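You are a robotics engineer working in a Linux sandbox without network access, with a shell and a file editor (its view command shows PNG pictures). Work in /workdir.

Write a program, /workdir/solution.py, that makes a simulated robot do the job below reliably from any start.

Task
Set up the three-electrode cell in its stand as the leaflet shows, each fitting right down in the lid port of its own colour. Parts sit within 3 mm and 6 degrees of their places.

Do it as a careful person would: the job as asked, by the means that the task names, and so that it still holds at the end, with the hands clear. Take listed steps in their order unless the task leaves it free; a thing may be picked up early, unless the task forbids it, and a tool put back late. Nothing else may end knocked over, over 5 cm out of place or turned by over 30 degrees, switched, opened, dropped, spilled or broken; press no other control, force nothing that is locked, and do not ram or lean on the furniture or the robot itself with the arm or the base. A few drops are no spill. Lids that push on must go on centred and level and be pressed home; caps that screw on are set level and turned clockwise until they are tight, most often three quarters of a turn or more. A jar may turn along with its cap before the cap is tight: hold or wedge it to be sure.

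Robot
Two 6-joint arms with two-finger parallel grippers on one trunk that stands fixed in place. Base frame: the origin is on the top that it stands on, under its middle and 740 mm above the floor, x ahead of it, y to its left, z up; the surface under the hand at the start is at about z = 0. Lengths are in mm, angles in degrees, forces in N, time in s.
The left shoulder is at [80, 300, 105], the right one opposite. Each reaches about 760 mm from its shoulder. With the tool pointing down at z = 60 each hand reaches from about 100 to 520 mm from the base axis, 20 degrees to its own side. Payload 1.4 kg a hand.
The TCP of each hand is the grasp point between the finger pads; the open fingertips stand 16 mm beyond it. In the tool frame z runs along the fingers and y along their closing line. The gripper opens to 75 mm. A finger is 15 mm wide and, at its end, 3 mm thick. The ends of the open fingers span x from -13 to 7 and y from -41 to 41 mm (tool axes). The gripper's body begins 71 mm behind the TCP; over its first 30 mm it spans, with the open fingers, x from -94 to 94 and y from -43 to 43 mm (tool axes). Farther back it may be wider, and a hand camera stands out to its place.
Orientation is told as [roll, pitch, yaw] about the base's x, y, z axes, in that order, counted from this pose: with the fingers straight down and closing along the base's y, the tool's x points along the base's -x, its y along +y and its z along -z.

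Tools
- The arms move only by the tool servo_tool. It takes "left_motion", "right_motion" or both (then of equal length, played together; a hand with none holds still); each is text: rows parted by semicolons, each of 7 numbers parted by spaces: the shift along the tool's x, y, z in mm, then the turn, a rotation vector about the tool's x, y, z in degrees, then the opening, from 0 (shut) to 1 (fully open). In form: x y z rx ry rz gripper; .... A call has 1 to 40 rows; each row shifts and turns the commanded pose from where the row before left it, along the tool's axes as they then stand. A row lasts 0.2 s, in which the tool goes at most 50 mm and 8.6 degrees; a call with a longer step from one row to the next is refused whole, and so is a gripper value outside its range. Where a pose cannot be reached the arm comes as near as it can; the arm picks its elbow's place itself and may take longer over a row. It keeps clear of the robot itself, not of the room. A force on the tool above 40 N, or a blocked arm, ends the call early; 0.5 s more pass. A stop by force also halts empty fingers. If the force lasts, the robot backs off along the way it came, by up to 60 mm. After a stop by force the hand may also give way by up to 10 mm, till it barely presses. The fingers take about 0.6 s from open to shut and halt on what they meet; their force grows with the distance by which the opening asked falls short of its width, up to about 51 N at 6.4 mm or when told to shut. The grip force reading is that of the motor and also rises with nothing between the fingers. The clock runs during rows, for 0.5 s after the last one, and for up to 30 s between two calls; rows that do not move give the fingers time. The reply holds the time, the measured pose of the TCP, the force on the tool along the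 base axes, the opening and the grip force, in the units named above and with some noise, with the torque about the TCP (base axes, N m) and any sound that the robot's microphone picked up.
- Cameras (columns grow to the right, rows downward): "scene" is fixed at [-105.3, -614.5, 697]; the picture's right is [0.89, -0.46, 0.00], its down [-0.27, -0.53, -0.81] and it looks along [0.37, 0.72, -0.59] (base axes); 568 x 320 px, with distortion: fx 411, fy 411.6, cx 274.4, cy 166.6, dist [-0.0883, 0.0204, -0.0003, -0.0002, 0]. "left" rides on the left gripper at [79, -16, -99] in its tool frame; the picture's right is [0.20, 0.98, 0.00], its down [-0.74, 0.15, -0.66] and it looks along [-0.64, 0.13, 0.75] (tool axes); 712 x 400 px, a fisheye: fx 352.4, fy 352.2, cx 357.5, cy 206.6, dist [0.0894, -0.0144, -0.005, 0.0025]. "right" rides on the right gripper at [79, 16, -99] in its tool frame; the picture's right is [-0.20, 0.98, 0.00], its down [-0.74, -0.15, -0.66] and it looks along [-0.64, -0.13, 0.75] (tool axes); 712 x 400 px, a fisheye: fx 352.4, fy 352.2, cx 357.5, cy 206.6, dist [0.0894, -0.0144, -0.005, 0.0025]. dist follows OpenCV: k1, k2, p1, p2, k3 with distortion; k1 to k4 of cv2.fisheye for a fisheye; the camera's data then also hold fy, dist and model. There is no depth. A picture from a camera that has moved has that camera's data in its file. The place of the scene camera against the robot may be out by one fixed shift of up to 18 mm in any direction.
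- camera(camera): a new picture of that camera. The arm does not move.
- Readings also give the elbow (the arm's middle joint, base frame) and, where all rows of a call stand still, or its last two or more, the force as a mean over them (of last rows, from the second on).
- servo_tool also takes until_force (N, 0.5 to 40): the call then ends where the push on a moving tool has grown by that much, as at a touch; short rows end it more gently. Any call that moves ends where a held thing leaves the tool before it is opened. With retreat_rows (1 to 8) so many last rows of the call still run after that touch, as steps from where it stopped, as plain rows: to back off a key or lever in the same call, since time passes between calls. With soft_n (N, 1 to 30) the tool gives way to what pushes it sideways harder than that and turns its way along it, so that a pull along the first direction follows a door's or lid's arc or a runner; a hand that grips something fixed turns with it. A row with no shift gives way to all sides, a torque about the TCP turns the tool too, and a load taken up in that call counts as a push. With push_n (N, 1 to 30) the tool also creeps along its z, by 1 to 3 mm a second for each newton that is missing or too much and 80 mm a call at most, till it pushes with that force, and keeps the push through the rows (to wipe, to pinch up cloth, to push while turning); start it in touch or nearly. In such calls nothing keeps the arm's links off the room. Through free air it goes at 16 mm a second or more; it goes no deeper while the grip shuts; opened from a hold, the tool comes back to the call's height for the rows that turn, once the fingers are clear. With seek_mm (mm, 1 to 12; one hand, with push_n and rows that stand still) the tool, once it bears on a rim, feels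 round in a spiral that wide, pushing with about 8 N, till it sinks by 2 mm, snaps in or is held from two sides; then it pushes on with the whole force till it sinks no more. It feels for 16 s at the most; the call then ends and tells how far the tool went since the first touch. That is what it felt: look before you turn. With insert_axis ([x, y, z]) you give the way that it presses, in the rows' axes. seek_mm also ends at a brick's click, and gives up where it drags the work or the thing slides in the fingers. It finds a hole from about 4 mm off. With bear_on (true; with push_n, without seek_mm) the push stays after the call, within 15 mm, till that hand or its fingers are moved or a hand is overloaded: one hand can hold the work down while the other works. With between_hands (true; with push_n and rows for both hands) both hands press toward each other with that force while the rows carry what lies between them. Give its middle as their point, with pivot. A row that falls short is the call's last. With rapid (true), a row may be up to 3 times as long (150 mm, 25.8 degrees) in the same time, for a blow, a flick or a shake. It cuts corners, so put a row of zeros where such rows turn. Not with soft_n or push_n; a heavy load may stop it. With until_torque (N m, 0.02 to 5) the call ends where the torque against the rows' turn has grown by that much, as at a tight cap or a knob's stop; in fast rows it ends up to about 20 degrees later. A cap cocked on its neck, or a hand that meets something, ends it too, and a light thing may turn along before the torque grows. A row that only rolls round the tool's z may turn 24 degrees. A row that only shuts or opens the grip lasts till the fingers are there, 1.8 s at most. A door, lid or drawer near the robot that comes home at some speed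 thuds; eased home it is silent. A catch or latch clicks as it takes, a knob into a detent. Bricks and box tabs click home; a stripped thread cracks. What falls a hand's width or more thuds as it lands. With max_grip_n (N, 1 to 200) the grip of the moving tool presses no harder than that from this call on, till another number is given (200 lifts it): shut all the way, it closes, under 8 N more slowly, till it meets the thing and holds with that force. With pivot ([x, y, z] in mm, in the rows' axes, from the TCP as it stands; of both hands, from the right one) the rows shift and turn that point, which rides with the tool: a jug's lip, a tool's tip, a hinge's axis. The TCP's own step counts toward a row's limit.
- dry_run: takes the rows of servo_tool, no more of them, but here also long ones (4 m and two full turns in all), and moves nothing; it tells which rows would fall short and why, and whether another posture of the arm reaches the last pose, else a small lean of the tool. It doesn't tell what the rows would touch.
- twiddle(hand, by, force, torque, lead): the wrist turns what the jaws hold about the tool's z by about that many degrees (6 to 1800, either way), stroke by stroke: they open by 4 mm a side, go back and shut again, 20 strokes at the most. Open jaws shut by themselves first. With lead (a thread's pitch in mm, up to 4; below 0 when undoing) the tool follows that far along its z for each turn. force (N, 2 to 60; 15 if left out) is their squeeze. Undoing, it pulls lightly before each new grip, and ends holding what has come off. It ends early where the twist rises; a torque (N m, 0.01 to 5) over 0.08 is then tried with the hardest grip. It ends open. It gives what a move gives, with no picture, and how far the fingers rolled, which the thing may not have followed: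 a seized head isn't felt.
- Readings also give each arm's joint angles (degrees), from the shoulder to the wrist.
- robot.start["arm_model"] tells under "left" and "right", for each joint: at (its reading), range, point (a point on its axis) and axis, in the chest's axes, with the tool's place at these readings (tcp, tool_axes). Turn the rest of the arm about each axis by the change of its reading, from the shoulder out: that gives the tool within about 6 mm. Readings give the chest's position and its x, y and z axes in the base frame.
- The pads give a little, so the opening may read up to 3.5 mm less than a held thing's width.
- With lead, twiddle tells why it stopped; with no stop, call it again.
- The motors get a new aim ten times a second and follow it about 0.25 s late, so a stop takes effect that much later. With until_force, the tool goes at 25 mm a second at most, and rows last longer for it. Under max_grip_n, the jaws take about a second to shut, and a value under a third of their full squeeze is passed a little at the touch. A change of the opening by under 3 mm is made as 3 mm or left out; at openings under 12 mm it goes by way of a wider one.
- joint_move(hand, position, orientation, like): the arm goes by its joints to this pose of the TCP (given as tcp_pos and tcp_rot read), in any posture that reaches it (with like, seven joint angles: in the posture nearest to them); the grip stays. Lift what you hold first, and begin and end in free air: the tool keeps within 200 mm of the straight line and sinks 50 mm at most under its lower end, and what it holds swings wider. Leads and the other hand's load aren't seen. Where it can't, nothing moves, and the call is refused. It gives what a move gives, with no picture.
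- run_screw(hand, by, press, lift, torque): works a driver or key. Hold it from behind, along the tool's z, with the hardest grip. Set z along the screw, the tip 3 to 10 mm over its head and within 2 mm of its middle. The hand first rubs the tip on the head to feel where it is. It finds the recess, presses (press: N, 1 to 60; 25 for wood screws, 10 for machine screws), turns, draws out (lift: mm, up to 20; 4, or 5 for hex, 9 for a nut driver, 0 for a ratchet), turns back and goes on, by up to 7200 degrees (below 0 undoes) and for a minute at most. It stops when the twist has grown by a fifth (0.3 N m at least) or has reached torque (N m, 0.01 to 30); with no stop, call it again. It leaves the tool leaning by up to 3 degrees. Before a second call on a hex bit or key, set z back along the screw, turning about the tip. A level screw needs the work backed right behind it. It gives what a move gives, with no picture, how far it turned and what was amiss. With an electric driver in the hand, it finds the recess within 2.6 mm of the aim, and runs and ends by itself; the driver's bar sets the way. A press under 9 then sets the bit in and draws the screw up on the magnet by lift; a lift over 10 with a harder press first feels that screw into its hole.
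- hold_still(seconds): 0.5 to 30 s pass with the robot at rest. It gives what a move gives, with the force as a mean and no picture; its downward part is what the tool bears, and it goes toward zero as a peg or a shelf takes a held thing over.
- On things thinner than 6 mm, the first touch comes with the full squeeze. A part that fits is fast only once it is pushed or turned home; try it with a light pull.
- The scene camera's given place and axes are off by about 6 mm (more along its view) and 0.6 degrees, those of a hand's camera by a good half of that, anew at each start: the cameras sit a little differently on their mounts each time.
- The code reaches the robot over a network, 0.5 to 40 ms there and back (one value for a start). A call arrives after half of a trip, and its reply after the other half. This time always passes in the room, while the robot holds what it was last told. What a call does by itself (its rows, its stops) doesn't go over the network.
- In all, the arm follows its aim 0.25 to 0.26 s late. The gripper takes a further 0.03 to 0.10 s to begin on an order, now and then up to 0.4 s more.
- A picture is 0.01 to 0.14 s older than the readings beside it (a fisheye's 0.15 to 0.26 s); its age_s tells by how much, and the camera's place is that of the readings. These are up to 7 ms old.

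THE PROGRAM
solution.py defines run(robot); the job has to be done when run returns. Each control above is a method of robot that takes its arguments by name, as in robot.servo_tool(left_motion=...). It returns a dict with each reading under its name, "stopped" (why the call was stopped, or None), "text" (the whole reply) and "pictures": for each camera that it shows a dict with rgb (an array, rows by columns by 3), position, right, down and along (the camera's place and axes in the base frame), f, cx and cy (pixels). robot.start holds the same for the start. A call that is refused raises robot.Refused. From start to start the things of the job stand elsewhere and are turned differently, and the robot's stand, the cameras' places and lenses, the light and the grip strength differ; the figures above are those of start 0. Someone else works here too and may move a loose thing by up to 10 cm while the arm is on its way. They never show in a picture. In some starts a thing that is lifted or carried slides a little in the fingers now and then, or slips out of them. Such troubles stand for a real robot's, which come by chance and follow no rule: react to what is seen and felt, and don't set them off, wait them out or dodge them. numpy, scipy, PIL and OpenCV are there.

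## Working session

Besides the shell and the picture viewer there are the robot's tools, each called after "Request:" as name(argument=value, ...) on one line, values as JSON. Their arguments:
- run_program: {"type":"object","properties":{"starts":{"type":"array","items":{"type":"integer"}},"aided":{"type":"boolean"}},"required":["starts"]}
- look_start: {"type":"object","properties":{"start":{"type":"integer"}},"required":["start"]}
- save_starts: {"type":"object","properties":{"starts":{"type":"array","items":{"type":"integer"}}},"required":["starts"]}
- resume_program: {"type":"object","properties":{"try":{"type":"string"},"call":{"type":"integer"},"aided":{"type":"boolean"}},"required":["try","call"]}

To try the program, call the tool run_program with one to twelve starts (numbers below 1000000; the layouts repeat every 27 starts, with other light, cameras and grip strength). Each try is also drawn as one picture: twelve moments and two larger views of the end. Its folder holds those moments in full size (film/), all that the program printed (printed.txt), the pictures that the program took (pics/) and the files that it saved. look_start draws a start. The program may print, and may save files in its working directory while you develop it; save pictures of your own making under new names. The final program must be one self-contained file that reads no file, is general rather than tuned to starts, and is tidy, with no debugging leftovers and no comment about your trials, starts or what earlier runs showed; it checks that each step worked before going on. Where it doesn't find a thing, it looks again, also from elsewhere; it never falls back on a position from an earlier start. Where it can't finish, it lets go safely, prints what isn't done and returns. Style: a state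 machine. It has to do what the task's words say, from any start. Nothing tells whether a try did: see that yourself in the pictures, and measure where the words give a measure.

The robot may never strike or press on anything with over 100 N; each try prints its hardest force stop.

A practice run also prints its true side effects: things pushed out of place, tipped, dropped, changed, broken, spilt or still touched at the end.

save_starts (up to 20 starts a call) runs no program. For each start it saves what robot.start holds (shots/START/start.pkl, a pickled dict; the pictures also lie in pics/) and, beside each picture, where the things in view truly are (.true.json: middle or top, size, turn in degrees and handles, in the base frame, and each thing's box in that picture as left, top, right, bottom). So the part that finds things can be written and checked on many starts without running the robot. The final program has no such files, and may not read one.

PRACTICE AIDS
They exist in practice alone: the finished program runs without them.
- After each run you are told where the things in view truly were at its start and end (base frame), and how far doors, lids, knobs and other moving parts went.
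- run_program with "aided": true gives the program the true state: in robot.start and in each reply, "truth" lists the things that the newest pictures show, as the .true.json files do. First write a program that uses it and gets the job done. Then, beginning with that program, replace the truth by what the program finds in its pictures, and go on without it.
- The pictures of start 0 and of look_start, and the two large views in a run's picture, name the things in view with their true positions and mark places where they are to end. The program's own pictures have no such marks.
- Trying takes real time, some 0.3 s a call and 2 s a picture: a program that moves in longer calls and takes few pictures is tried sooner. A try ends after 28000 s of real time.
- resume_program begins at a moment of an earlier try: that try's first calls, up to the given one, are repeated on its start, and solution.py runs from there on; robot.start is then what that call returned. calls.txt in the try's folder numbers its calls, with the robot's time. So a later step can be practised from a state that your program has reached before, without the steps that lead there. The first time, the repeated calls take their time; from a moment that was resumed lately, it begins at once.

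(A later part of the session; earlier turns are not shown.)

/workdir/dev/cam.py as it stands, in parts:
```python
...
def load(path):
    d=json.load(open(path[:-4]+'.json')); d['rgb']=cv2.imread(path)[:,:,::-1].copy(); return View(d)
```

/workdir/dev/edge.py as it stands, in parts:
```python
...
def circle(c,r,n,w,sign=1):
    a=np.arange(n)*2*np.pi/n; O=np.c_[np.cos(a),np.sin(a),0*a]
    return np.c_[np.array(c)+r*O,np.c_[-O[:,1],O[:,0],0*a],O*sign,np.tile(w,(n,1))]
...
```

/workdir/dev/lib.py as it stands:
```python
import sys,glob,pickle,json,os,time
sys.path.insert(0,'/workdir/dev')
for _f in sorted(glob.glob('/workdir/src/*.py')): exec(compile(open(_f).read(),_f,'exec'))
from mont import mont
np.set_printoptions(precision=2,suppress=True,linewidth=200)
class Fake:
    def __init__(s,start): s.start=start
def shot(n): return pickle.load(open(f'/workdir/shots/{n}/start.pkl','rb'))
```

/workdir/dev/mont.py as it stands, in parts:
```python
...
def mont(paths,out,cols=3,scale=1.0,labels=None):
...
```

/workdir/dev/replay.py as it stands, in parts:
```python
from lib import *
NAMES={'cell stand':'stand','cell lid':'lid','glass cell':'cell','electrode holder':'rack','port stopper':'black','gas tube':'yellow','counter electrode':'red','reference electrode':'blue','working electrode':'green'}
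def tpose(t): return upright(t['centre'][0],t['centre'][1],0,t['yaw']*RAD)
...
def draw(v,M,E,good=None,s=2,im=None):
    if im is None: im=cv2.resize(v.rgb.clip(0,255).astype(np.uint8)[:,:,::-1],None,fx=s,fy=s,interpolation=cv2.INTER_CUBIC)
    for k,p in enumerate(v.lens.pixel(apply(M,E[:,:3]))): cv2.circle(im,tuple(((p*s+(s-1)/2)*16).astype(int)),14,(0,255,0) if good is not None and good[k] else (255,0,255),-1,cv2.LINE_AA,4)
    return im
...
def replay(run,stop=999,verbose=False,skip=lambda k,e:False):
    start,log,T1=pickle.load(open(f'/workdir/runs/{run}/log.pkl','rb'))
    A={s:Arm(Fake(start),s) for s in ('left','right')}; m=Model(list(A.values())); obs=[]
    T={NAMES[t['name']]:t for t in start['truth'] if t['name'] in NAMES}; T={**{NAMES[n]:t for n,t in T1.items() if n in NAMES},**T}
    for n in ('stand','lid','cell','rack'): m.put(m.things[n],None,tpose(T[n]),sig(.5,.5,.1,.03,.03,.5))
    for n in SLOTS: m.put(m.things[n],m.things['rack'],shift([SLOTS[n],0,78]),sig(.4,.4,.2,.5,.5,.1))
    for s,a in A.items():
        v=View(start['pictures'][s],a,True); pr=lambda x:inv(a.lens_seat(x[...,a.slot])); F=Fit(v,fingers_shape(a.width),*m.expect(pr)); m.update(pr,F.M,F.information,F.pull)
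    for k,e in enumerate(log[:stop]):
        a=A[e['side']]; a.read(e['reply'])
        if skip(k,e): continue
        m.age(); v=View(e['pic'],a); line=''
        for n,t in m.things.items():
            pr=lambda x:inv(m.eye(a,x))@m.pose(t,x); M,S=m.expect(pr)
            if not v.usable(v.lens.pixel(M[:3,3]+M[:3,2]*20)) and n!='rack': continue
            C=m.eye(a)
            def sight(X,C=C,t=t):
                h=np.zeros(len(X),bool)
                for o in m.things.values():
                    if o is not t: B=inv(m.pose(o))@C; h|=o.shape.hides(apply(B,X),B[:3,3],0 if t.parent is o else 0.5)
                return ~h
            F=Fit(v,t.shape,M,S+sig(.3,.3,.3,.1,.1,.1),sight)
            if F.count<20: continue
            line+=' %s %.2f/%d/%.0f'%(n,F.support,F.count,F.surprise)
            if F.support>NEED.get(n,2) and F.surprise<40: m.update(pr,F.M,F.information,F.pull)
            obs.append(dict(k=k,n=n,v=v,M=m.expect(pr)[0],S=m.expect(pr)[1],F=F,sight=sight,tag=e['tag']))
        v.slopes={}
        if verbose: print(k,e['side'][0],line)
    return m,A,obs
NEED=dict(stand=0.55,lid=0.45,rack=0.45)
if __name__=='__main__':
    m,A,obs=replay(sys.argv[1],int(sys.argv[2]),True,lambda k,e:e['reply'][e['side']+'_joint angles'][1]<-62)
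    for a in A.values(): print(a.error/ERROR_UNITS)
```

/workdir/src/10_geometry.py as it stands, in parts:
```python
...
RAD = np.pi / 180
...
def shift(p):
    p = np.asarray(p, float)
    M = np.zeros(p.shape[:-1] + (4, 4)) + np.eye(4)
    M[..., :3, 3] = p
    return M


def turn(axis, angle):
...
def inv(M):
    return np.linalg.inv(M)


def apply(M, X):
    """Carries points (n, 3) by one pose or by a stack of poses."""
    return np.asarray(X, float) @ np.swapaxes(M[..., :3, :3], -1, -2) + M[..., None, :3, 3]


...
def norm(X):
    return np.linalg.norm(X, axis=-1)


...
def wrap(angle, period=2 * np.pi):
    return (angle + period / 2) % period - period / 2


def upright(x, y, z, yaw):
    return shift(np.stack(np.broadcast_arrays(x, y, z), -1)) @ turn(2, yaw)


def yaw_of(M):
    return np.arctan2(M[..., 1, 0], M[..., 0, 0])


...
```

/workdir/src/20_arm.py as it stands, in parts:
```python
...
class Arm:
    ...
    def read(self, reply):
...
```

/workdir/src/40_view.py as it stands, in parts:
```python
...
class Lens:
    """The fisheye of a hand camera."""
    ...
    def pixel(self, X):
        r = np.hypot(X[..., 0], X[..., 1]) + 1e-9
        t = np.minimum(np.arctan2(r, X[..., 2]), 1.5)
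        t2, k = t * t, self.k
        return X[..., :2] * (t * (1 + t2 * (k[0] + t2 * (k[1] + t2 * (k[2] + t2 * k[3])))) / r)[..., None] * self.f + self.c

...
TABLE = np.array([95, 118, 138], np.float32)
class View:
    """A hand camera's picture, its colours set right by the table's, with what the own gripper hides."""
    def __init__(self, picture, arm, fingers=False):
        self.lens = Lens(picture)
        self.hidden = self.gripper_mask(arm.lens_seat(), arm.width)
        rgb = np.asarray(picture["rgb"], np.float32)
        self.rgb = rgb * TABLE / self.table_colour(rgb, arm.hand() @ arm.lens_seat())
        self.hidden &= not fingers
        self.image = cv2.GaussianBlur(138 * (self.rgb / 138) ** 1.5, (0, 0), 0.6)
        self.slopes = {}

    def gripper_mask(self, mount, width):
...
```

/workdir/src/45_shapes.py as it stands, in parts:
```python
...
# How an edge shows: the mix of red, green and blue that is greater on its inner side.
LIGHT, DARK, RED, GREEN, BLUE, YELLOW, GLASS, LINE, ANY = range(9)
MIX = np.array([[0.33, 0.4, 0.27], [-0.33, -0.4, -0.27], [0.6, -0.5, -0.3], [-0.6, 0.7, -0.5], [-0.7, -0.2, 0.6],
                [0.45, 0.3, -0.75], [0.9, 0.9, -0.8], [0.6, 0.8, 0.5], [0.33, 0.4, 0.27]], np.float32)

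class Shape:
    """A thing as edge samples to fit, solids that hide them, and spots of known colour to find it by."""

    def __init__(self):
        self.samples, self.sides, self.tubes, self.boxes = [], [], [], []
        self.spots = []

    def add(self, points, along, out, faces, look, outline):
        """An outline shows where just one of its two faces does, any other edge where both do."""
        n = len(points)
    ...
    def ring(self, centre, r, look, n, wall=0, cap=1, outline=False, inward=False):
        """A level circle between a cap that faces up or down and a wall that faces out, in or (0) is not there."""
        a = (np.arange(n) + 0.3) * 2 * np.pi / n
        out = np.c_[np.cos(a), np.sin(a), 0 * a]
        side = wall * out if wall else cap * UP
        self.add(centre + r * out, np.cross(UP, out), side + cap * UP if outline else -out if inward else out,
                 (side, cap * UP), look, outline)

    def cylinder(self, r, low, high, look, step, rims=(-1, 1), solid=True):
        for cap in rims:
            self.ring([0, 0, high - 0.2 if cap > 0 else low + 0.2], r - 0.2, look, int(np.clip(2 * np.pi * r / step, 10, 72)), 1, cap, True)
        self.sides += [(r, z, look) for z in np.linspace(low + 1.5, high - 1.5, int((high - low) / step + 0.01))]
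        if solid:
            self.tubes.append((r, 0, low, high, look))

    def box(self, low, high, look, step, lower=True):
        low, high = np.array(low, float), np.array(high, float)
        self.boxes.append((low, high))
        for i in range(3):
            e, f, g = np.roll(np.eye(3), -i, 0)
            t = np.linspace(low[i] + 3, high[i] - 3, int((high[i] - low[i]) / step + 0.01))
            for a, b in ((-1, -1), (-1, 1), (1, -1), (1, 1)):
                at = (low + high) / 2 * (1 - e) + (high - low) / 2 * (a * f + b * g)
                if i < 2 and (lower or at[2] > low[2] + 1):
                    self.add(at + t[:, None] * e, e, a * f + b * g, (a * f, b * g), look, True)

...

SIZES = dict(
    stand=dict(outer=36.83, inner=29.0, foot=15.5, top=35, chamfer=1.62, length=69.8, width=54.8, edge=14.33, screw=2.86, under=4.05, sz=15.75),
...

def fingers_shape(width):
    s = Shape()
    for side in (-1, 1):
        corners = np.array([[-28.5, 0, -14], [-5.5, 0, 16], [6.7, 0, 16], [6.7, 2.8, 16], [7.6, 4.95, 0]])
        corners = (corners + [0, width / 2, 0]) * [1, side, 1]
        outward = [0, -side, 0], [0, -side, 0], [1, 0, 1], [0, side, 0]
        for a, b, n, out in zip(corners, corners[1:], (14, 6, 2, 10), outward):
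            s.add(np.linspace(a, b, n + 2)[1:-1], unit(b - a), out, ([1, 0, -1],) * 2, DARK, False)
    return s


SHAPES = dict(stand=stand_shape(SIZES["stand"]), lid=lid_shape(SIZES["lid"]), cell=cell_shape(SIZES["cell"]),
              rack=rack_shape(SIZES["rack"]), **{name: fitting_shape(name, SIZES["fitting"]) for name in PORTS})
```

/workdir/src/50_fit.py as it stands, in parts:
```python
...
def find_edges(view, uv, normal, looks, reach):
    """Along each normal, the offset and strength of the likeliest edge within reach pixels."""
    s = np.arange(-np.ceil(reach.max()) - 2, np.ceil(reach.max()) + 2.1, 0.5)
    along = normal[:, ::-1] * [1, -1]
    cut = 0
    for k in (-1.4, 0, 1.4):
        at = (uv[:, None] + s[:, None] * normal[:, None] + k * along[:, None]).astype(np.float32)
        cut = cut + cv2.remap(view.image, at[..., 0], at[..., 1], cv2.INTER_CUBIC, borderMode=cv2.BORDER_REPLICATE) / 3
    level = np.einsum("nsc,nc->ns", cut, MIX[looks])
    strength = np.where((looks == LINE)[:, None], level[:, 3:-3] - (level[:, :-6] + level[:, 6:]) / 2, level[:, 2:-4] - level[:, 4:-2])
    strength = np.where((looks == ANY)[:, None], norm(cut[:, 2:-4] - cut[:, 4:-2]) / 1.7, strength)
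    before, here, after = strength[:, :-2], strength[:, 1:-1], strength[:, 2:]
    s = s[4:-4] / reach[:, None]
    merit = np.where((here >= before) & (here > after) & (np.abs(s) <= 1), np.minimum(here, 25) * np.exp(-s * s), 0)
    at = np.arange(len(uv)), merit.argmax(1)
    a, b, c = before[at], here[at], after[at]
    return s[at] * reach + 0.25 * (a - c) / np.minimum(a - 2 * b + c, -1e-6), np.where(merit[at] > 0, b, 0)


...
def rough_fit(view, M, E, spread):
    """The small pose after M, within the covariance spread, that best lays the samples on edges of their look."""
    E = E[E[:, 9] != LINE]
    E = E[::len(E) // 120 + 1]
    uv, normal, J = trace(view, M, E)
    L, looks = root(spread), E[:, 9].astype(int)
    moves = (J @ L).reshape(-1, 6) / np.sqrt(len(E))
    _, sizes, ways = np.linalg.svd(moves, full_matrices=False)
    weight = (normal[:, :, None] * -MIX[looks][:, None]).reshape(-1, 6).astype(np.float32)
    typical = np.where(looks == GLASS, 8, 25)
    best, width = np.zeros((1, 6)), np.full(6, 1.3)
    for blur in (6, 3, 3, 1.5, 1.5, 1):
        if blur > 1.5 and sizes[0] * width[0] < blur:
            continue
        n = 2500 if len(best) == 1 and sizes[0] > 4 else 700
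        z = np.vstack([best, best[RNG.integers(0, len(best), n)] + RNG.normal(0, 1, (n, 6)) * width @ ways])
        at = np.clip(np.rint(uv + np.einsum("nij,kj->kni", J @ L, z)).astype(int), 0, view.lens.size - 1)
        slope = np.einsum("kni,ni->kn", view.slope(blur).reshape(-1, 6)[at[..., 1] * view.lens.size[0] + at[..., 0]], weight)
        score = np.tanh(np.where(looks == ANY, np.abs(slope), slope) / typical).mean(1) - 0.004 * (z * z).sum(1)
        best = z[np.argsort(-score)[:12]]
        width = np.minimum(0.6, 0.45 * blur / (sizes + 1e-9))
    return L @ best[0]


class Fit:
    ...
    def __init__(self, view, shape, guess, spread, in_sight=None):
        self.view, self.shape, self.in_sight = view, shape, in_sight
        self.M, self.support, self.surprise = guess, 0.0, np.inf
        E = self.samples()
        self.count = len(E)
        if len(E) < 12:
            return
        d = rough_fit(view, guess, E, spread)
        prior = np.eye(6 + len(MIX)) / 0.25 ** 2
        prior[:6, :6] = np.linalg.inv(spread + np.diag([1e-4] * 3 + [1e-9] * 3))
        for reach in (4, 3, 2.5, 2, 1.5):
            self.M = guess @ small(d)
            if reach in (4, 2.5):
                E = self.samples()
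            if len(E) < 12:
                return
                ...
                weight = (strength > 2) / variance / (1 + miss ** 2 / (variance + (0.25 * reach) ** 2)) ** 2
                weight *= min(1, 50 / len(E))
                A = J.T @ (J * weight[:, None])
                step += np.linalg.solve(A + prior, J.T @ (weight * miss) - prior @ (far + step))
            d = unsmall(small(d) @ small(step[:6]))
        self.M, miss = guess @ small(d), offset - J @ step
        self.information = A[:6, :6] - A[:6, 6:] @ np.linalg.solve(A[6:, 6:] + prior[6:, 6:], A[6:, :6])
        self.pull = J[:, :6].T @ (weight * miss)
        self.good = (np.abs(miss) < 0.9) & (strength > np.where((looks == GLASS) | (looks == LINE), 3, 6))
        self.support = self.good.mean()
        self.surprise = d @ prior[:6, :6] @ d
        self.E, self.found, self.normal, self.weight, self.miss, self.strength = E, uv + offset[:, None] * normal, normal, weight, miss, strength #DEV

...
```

View /tmp/m1.png

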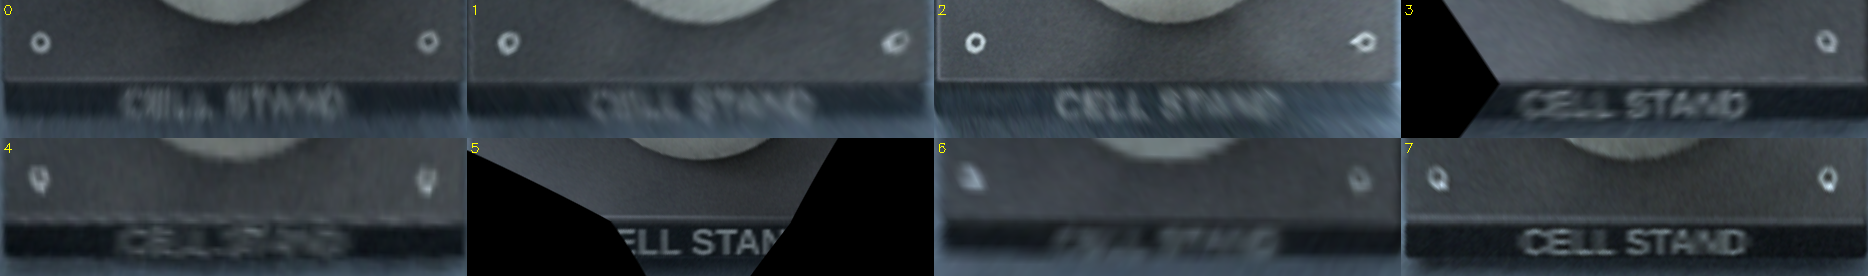

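```bash
cd /workdir; python3 - <<'E'
f='src/45_shapes.py'
s=open(f).read()
a=s.index('SIZES = dict(')
s=s[:a]+'''def circle(r, z, n, at=(0, 0)):
    a = (np.arange(n) + 0.5) * 2 * np.pi / n
    return np.c_[at[0] + r * np.cos(a), at[1] + r * np.sin(a), z + 0 * a]


def mirrored(points):
    return np.unique([(x * i, y * j, z) for x, y, z in points for i in (-1, 1) for j in (-1, 1)], axis=0)


# The fittings in the leaflet's order: their ports on the lid, slots along the rack, heights and lengths below the collar.
PORTS = dict(black=(0, -17.5), yellow=(0, 17.5), red=(-17.5, 0), blue=(17.5, 0), green=(0, 0))
SLOTS = dict(black=0, yellow=80, red=-80, blue=40, green=-40)
LOOKS = dict(black=DARK, yellow=YELLOW, red=RED, blue=BLUE, green=GREEN)
HEAD_TOP = dict(black=15, yellow=30, red=44, blue=58, green=72)
SHAFT = dict(black=17, yellow=62, red=62, blue=62, green=62)
RACK_TOP, LID_TOP = 78, 20


def stand_shape():
    s = Shape()
    s.ring([0, 0, 35], 36.83, LIGHT, 64, 1, 1, True)
    s.ring([0, 0, 33.4], 29, LIGHT, 64, -1, 1, True)
    s.ring([0, 0, 15.5], 36.83, LIGHT, 64, 1)
    s.ring([0, 0, 15.5], 29, LIGHT, 64, -1, inward=True)
    for screw in mirrored([(58, 43, 15.75)]):
        s.ring(screw, 2.86, LIGHT, 8)
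    s.box([-69.8, -54.8, 4.05], [69.8, 54.8, 14.33], DARK, 6)
    s.tubes += [(36.83, 29, 15.5, 33.4, LIGHT), (36.83, 30.6, 15.5, 35, LIGHT)]
    s.spots = [(LIGHT, circle(33, 35, 14)), (DARK, mirrored([(64, 49, 15), (64, 20, 15), (45, 49, 15), (20, 50, 15)])),
               (BARE, mirrored([(80, 45, 5), (80, 15, 5), (60, 65, 5), (25, 65, 5)]))]
    s.blocks = [(70, 55, 0, 16), (0, 0, 37, 35)]
    return s


def lid_shape():
    s = Shape()
    s.cylinder(29.5, 9.4, LID_TOP, LIGHT, 3)
    s.tubes.append((25.5, 0, 0, 9.4, LIGHT))
    for name, at in PORTS.items():
        s.ring([*at, LID_TOP], 7.93, LOOKS[name], 20)
        s.ring([*at, LID_TOP], 4.46, LOOKS[name], 12, inward=True)
        s.spots.append((LOOKS[name], circle(6, LID_TOP, 5, at)))
    s.spots += [(LIGHT, circle(22, LID_TOP, 4)), (BARE, circle(42, 10, 8))]
    s.blocks = [(0, 0, 29.5, LID_TOP)]
    return s


def cell_shape():
    s = Shape()
    s.cylinder(28.5, 0, 70, GLASS, 3, (-1,), False)
    s.ring([0, 0, 69.3], 28.3, GLASS, 56)
    s.ring([0, 0, 69.3], 25.9, GLASS, 56, inward=True)
    s.ring([0, 0, 3.7], 25.25, GLASS, 48)
    for z in (29.2, 39.2, 49.2):
        s.ring([0, 0, z], 28.6, LINE, 56, 1)
    s.spots = [(GLASS, circle(20, 4, 10)), (GLASS, circle(22, 40, 8)), (GLASS, circle(26, 69, 10)), (BARE, circle(35, 0, 16))]
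    s.blocks, s.yaws = [(0, 0, 28.5, 70)], [0]
    return s


def rack_shape():
    s = Shape()
    s.boxes = np.array([[(-115, -35, 0), (115, 35, 8)], [(-105, -15, 62), (105, 15, RACK_TOP)],
                        [(-105, -15, 0), (-95, 15, 62)], [(95, -15, 0), (105, 15, 62)]], float)
    s.spots = [(METAL, mirrored([(98, 8, RACK_TOP), (60, 8, RACK_TOP), (20, 8, RACK_TOP)])),
               (BARE, mirrored([(100, 50, 0), (40, 50, 0), (128, 20, 0)]))]
    s.blocks, s.yaws = [(115, 35, 0, 8), (105, 15, 0, RACK_TOP)], np.arange(0, 360, 3)
    return s


def leaflet_shape():
    """Its origin is the middle of its lower edge; the sheet leans back along y."""
    s = Shape()
    s.spots = [(LIGHT, [(x, 6, 10) for x in np.linspace(-200, 200, 11)]),
               (LIGHT, [(x, 0.55 * z, z) for x in (-200, -70, 70, 200) for z in (60, 120, 180)]),
               (BARE, [(x, -14, 0) for x in np.linspace(-200, 200, 11)]),
               (BARE, [(x, y, 0) for x in (-226, 226) for y in (-5, 5)])]
    s.yaws = np.arange(-170, -10, 3)
    return s


def fitting_shape(name):
    """Its origin is under its collar, where it rests on the rack or the lid."""
    s, top, look = Shape(), HEAD_TOP[name], LOOKS[name]
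    if name == "black":
        s.cylinder(6, 0, top, DARK, 1.5, bevel=0.4)
        s.cylinder(3, -SHAFT[name], 0, DARK, 1.5, (-1,))
        s.blocks = [(0, 0, 6, top)]
        return s
    s.cylinder(5.2, 0, 3.5, look, 1.5, (-1,))
    s.cylinder(4, 3.5, top - 20, look, 2, ())
    s.cylinder(6, top - 20, top, look, 1.5, bevel=0.45)
    if name == "red":
        s.cylinder(2.95, 14 - SHAFT[name], 0, ANY, 2, ())
    else:
        s.cylinder(2.95, -SHAFT[name], 0, DARK if name == "green" else GLASS, 2, (-1,), name == "green")
    if name == "blue":
        s.cylinder(0.01, -52, 0, WIRE, 3, (), False)
    s.blocks = [(0, 0, 6, top), (0, 0, 2, top + 8)]
    return s


'''+s[s.index('def fingers_shape'):s.index('SHAPES = dict(')]+'''SHAPES = dict(stand=stand_shape(), lid=lid_shape(), rack=rack_shape(), **{name: fitting_shape(name) for name in list(PORTS)[::-1]},
              cell=cell_shape(), leaflet=leaflet_shape())
'''
s=s.replace("GLASS, LINE, ANY = range(9)","GLASS, LINE, WIRE, ANY, BARE, METAL = range(12)").replace("[0.6, 0.8, 0.5], [0.33","[0.6, 0.8, 0.5], [-0.6, -0.8, -0.5], [0.33")
s=s.replace('''    """A thing as edge samples to fit, solids that hide them, and spots of known colour to find it by."""''','''    """A thing as edge samples to fit, solids that hide them, groups of spots of one look to find it by (tried at
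    the yaws), and blocks (half length, half width, rounding, top) to keep clear of."""''')
s=s.replace("        self.spots = []\n","        self.spots, self.yaws, self.blocks = [], np.arange(0, 360, 8), []\n")
s=s.replace("solid=True):\n        for cap in rims:\n            self.ring([0, 0, high - 0.2 if cap > 0 else low + 0.2], r - 0.2,","solid=True, bevel=0.2):\n        for cap in rims:\n            self.ring([0, 0, high - bevel if cap > 0 else low + bevel], r - bevel,")
s=s.replace("def box(self, low, high, look, step, lower=True):","def box(self, low, high, look, step):").replace("if i < 2 and (lower or at[2] > low[2] + 1):","if i < 2:")
open(f,'w').write(s)
f='src/50_fit.py'
s=open(f).read()
s=s.replace("np.where((looks == LINE)[:, None]","np.where(np.isin(looks, (LINE, WIRE))[:, None]").replace("E = E[E[:, 9] != LINE]","E = E[~np.isin(E[:, 9], (LINE, WIRE))]").replace("np.where((looks == GLASS) | (looks == LINE), 3, 6)","np.where(np.isin(looks, (GLASS, LINE, WIRE)), 3, 6)")
s=s.replace("        if len(E) < 12:\n            return\n        d = rough","        if (~np.isin(E[:, 9], (LINE, WIRE))).sum() < 12:\n            return\n        d = rough")
s+='''

def likeness(view):
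    """For each look, how much each pixel has of it, from 0 to 1."""
    def ramp(v, none, full):
        return np.clip((v - none) / (full - none), 0, 1)

    r, g, b = np.log((cv2.GaussianBlur(view.rgb, (0, 0), 0.7) + 4) / (TABLE + 4)).transpose(2, 0, 1)
    bright = (r + g + b) / 3
    maps = {RED: ramp(r - g, 0.4, 0.75), GREEN: ramp(np.minimum(g - b, g - r + 0.15), 0.16, 0.32),
            BLUE: ramp(np.minimum(b - g, b - r - 0.05), 0.06, 0.22), YELLOW: ramp(np.minimum(g - b, r - b - 0.2), 0.25, 0.5),
            DARK: ramp(bright, 0.05, -0.25) * ramp(b - r, 0, -0.1),
            BARE: ramp(g - b, 0.06, 0.025) * ramp(b - r, -0.2, -0.1) * ramp(b - g, 0.16, 0.08) * ramp(bright, -0.9, -0.6)}
    plain = 1 - np.max([maps[look] for look in (RED, GREEN, BLUE, YELLOW)], 0)
    maps[LIGHT] = plain * ramp(bright, 0.1, 0.35) * ramp(b - r, -0.03, -0.13)
    maps[METAL] = plain * ramp(b - r, -0.08, -0.18) * ramp(bright, -0.5, -0.2)
    maps[GLASS] = plain * ramp(g - b, 0.015, 0.06) * ramp(bright, -0.3, -0.1) * ramp(bright, 0.5, 0.3) * ramp(b - r, -0.32, -0.22)
    return {look: np.where(view.hidden, UNSEEN, m).astype(np.float32) for look, m in maps.items()}


UNSEEN = 0.15


def candidates(view, eye, spots, yaws, low, high, step):
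    """Upright poses on the table between two corners where the spots have their looks, as (score, pose), best first."""
    if view.maps is None:
        view.maps = likeness(view)
    rim = int(max(norm(np.array(points)[:, :2]).max() for _, points in spots) / step) + 2
    size = ((np.array(high) - low) / step).astype(int) + 1
    grid = low + step * np.mgrid[-rim:size[0] + rim, -rim:size[1] + rim].transpose(1, 2, 0)
    planes = {}
    for look, z in {(look, p[2]) for look, points in spots for p in points}:
        uv = view.lens.pixel(apply(inv(eye), np.dstack([grid, np.full(grid.shape[:2], z)]))).astype(np.float32)
        planes[look, z] = cv2.remap(view.maps[look], uv, None, cv2.INTER_LINEAR, borderValue=UNSEEN)
    best, best_yaw = np.zeros(size, np.float32), np.zeros(size)
    for yaw in yaws:
        score = 1
        for look, points in spots:
            cells = np.rint(apply(turn(2, yaw * RAD), points)[:, :2] / step).astype(int) + rim
            hits = sum(planes[look, p[2]][i:i + size[0], j:j + size[1]] for p, (i, j) in zip(points, cells))
            score = score * (hits / len(points) + 0.03)
        best_yaw[score > best] = yaw * RAD
        best = np.maximum(best, score)
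    peaks = np.argwhere((best == cv2.dilate(best, np.ones((11, 11)))) & (best > 0.25 ** len(spots)))
    peaks = sorted(map(tuple, peaks), key=lambda k: -best[k])[:5]
    return [(best[k] ** (1 / len(spots)), upright(*(low + step * np.array(k)), 0, best_yaw[k])) for k in peaks]
'''
open(f,'w').write(s)
f='src/40_view.py'
s=open(f).read()
s=s.replace("        self.slopes = {}\n","        self.slopes, self.maps = {}, None\n").replace("self.lens = Lens(picture)","self.lens, self.arm = Lens(picture), arm")
open(f,'w').write(s)
E
cat > dev/v6.py <<'E'
from replay import *
def rackspots(): return SHAPES['rack'].spots+[(LOOKS[n],[(SLOTS[n],0,78+HEAD_TOP[n]*k) for k in (0.3,0.6,0.85)]) for n in SLOTS]
NEED.update(red=.7,green=.7,black=.8,yellow=.6,blue=.5,cell=.55)
run=sys.argv[1]; start,log,T1=pickle.load(open(f'/workdir/runs/{run}/log.pkl','rb'))
T={t['name']:t for t in start['truth']}; T={**T1,**T}
m,A,obs=replay(run,int(sys.argv[2]),False,lambda k,e:e['reply'][e['side']+'_joint angles'][1]<-62)
ims=[]
for k in map(int,sys.argv[3:]):
    e=log[k]; a=A[e['side']]; a.read(e['reply']); v=View(e['pic'],a); C=m.eye(a); line=''
    for n,tn in (('stand','cell stand'),('lid','cell lid'),('cell','glass cell'),('rack','electrode holder'),('leaflet','leaflet')):
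        t0=time.time(); c=candidates(v,C,rackspots() if n=='rack' else SHAPES[n].spots,SHAPES[n].yaws,np.array([0,-680]),(680,680),8 if n=='leaflet' else 3)
        W=tpose(T[tn])@shift([0,-96.5*(n=='leaflet'),0])
        line+=' | %s'%n[:4]+''.join(' %.2f:%d/%d'%(s,norm((P-W)[:3,3]),wrap(yaw_of(P)-yaw_of(W),np.pi)/RAD) for s,P in c[:2])
    print(k,line)
    im=draw(v,np.eye(4),np.zeros((0,3)),s=1)
    for look,p in SHAPES['leaflet'].spots: draw(v,inv(C)@W,np.array(p),s=1,im=im)
    mp=v.maps; ims+=[im[::-1,::-1],(255*np.dstack([mp[BARE],mp[GLASS],mp[LIGHT]])).astype(np.uint8)[::-1,::-1],(255*np.dstack([mp[BLUE]+.4*mp[DARK],mp[GREEN]+mp[YELLOW]+.4*mp[DARK],mp[RED]+mp[YELLOW]+.4*mp[DARK]]).clip(0,1)).astype(np.uint8)[::-1,::-1]]
mont(ims[:9],'/tmp/m1.png',3,0.8)
E
cd dev; sed -i "s/        for n,t in m.things.items():/        for n,t in m.things.items():\n            if n in ('rack','leaflet'): continue/; s/if o is not t: B/if o is not t and not o.lost: B/" replay.py; time python3 v6.py 009_start20 99 1 2 4 5 10 11 12 13 22 23 30 33 44 53
```

```text
1  | stan 0.57:275/-28 0.56:252/44 | lid | cell 0.92:2/42 0.51:792/42 | rack 0.32:612/86 0.29:303/8 | leaf 0.94:14/2 0.91:324/58
2  | stan 0.60:519/-40 0.59:550/51 | lid 0.26:267/9 | cell 0.46:354/42 0.33:290/42 | rack 0.28:857/-68 0.28:653/68 | leaf 0.72:480/-51 0.70:437/-45
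4  | stan 0.59:268/-51 0.59:248/-48 | lid 0.27:541/-63 0.25:440/-47 | cell 0.56:633/42 0.48:576/42 | rack 0.61:3/-3 0.31:461/6 | leaf 0.65:229/71 0.61:114/-36
5  | stan 0.39:838/-48 0.38:923/-36 | lid | cell 0.76:931/42 0.76:904/42 | rack 0.27:397/24 0.27:428/24 | leaf 0.54:921/80 0.39:728/-76
10  | stan 0.92:5/-4 0.51:582/-43 | lid 0.31:803/-15 0.31:830/-15 | cell 0.81:832/42 0.71:946/42 | rack 0.90:11/0 0.37:42/-36 | leaf 0.58:674/-58 0.57:720/-72
11  | stan 0.63:7/0 0.61:338/-8 | lid 0.27:780/68 0.27:194/13 | cell 0.60:471/42 0.58:202/42 | rack 0.84:7/0 0.32:349/83 | leaf 0.73:304/47 0.69:376/47
12  | stan 0.96:9/3 0.46:526/3 | lid 0.53:62/9 0.25:115/-87 | cell 0.74:5/42 0.58:259/42 | rack 0.30:537/59 0.30:874/-59 | leaf 0.83:351/-36 0.83:284/-24
13  | stan 1.03:5/0 0.50:233/8 | lid 0.78:56/0 | cell 0.90:2/42 0.37:148/42 | rack 0.29:534/6 0.28:512/50 | leaf 0.65:122/-6 0.65:48/2
22  | stan 0.85:8/0 0.63:536/40 | lid 0.68:59/0 0.30:1023/85 | cell 0.57:7/42 0.55:34/42 | rack 0.45:118/-12 0.43:68/-12 | leaf 0.77:463/-54 0.74:406/38
23  | stan 0.90:13/0 0.56:527/-28 | lid 0.73:53/0 0.27:431/-31 | cell 0.89:6/42 0.59:44/42 | rack 0.34:206/27 0.31:254/18 | leaf 0.68:144/-6 0.67:14/-1
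30  | stan 0.59:351/-23 0.58:227/40 | lid 0.33:71/0 0.29:636/24 | cell 0.93:18/42 0.79:822/42 | rack 0.54:17/3 0.33:506/24 | leaf 0.90:17/2 0.87:71/-1
33  | stan 0.91:14/3 0.54:254/-48 | lid 0.28:760/-87 0.28:123/-71 | cell 0.91:29/42 0.77:919/42 | rack 0.83:22/0 0.36:51/-77 | leaf 0.88:23/-1 0.85:48/5
44  | stan 0.50:1/0 0.43:323/44 | lid 0.86:62/9 0.27:224/-18 | cell 0.82:2/42 0.56:86/42 | rack 0.30:265/-36 0.30:535/9 | leaf 0.50:193/-76 0.49:187/-70
53  | stan 0.64:11/88 0.61:806/-40 | lid 0.30:249/24 0.29:255/-3 | cell 0.85:966/42 0.80:3/42 | rack 0.72:203/-9 0.65:119/-5 | leaf 0.86:276/23 0.82:146/26
real	0m45.588s
user	0m48.272s
sys	0m2.284s
```

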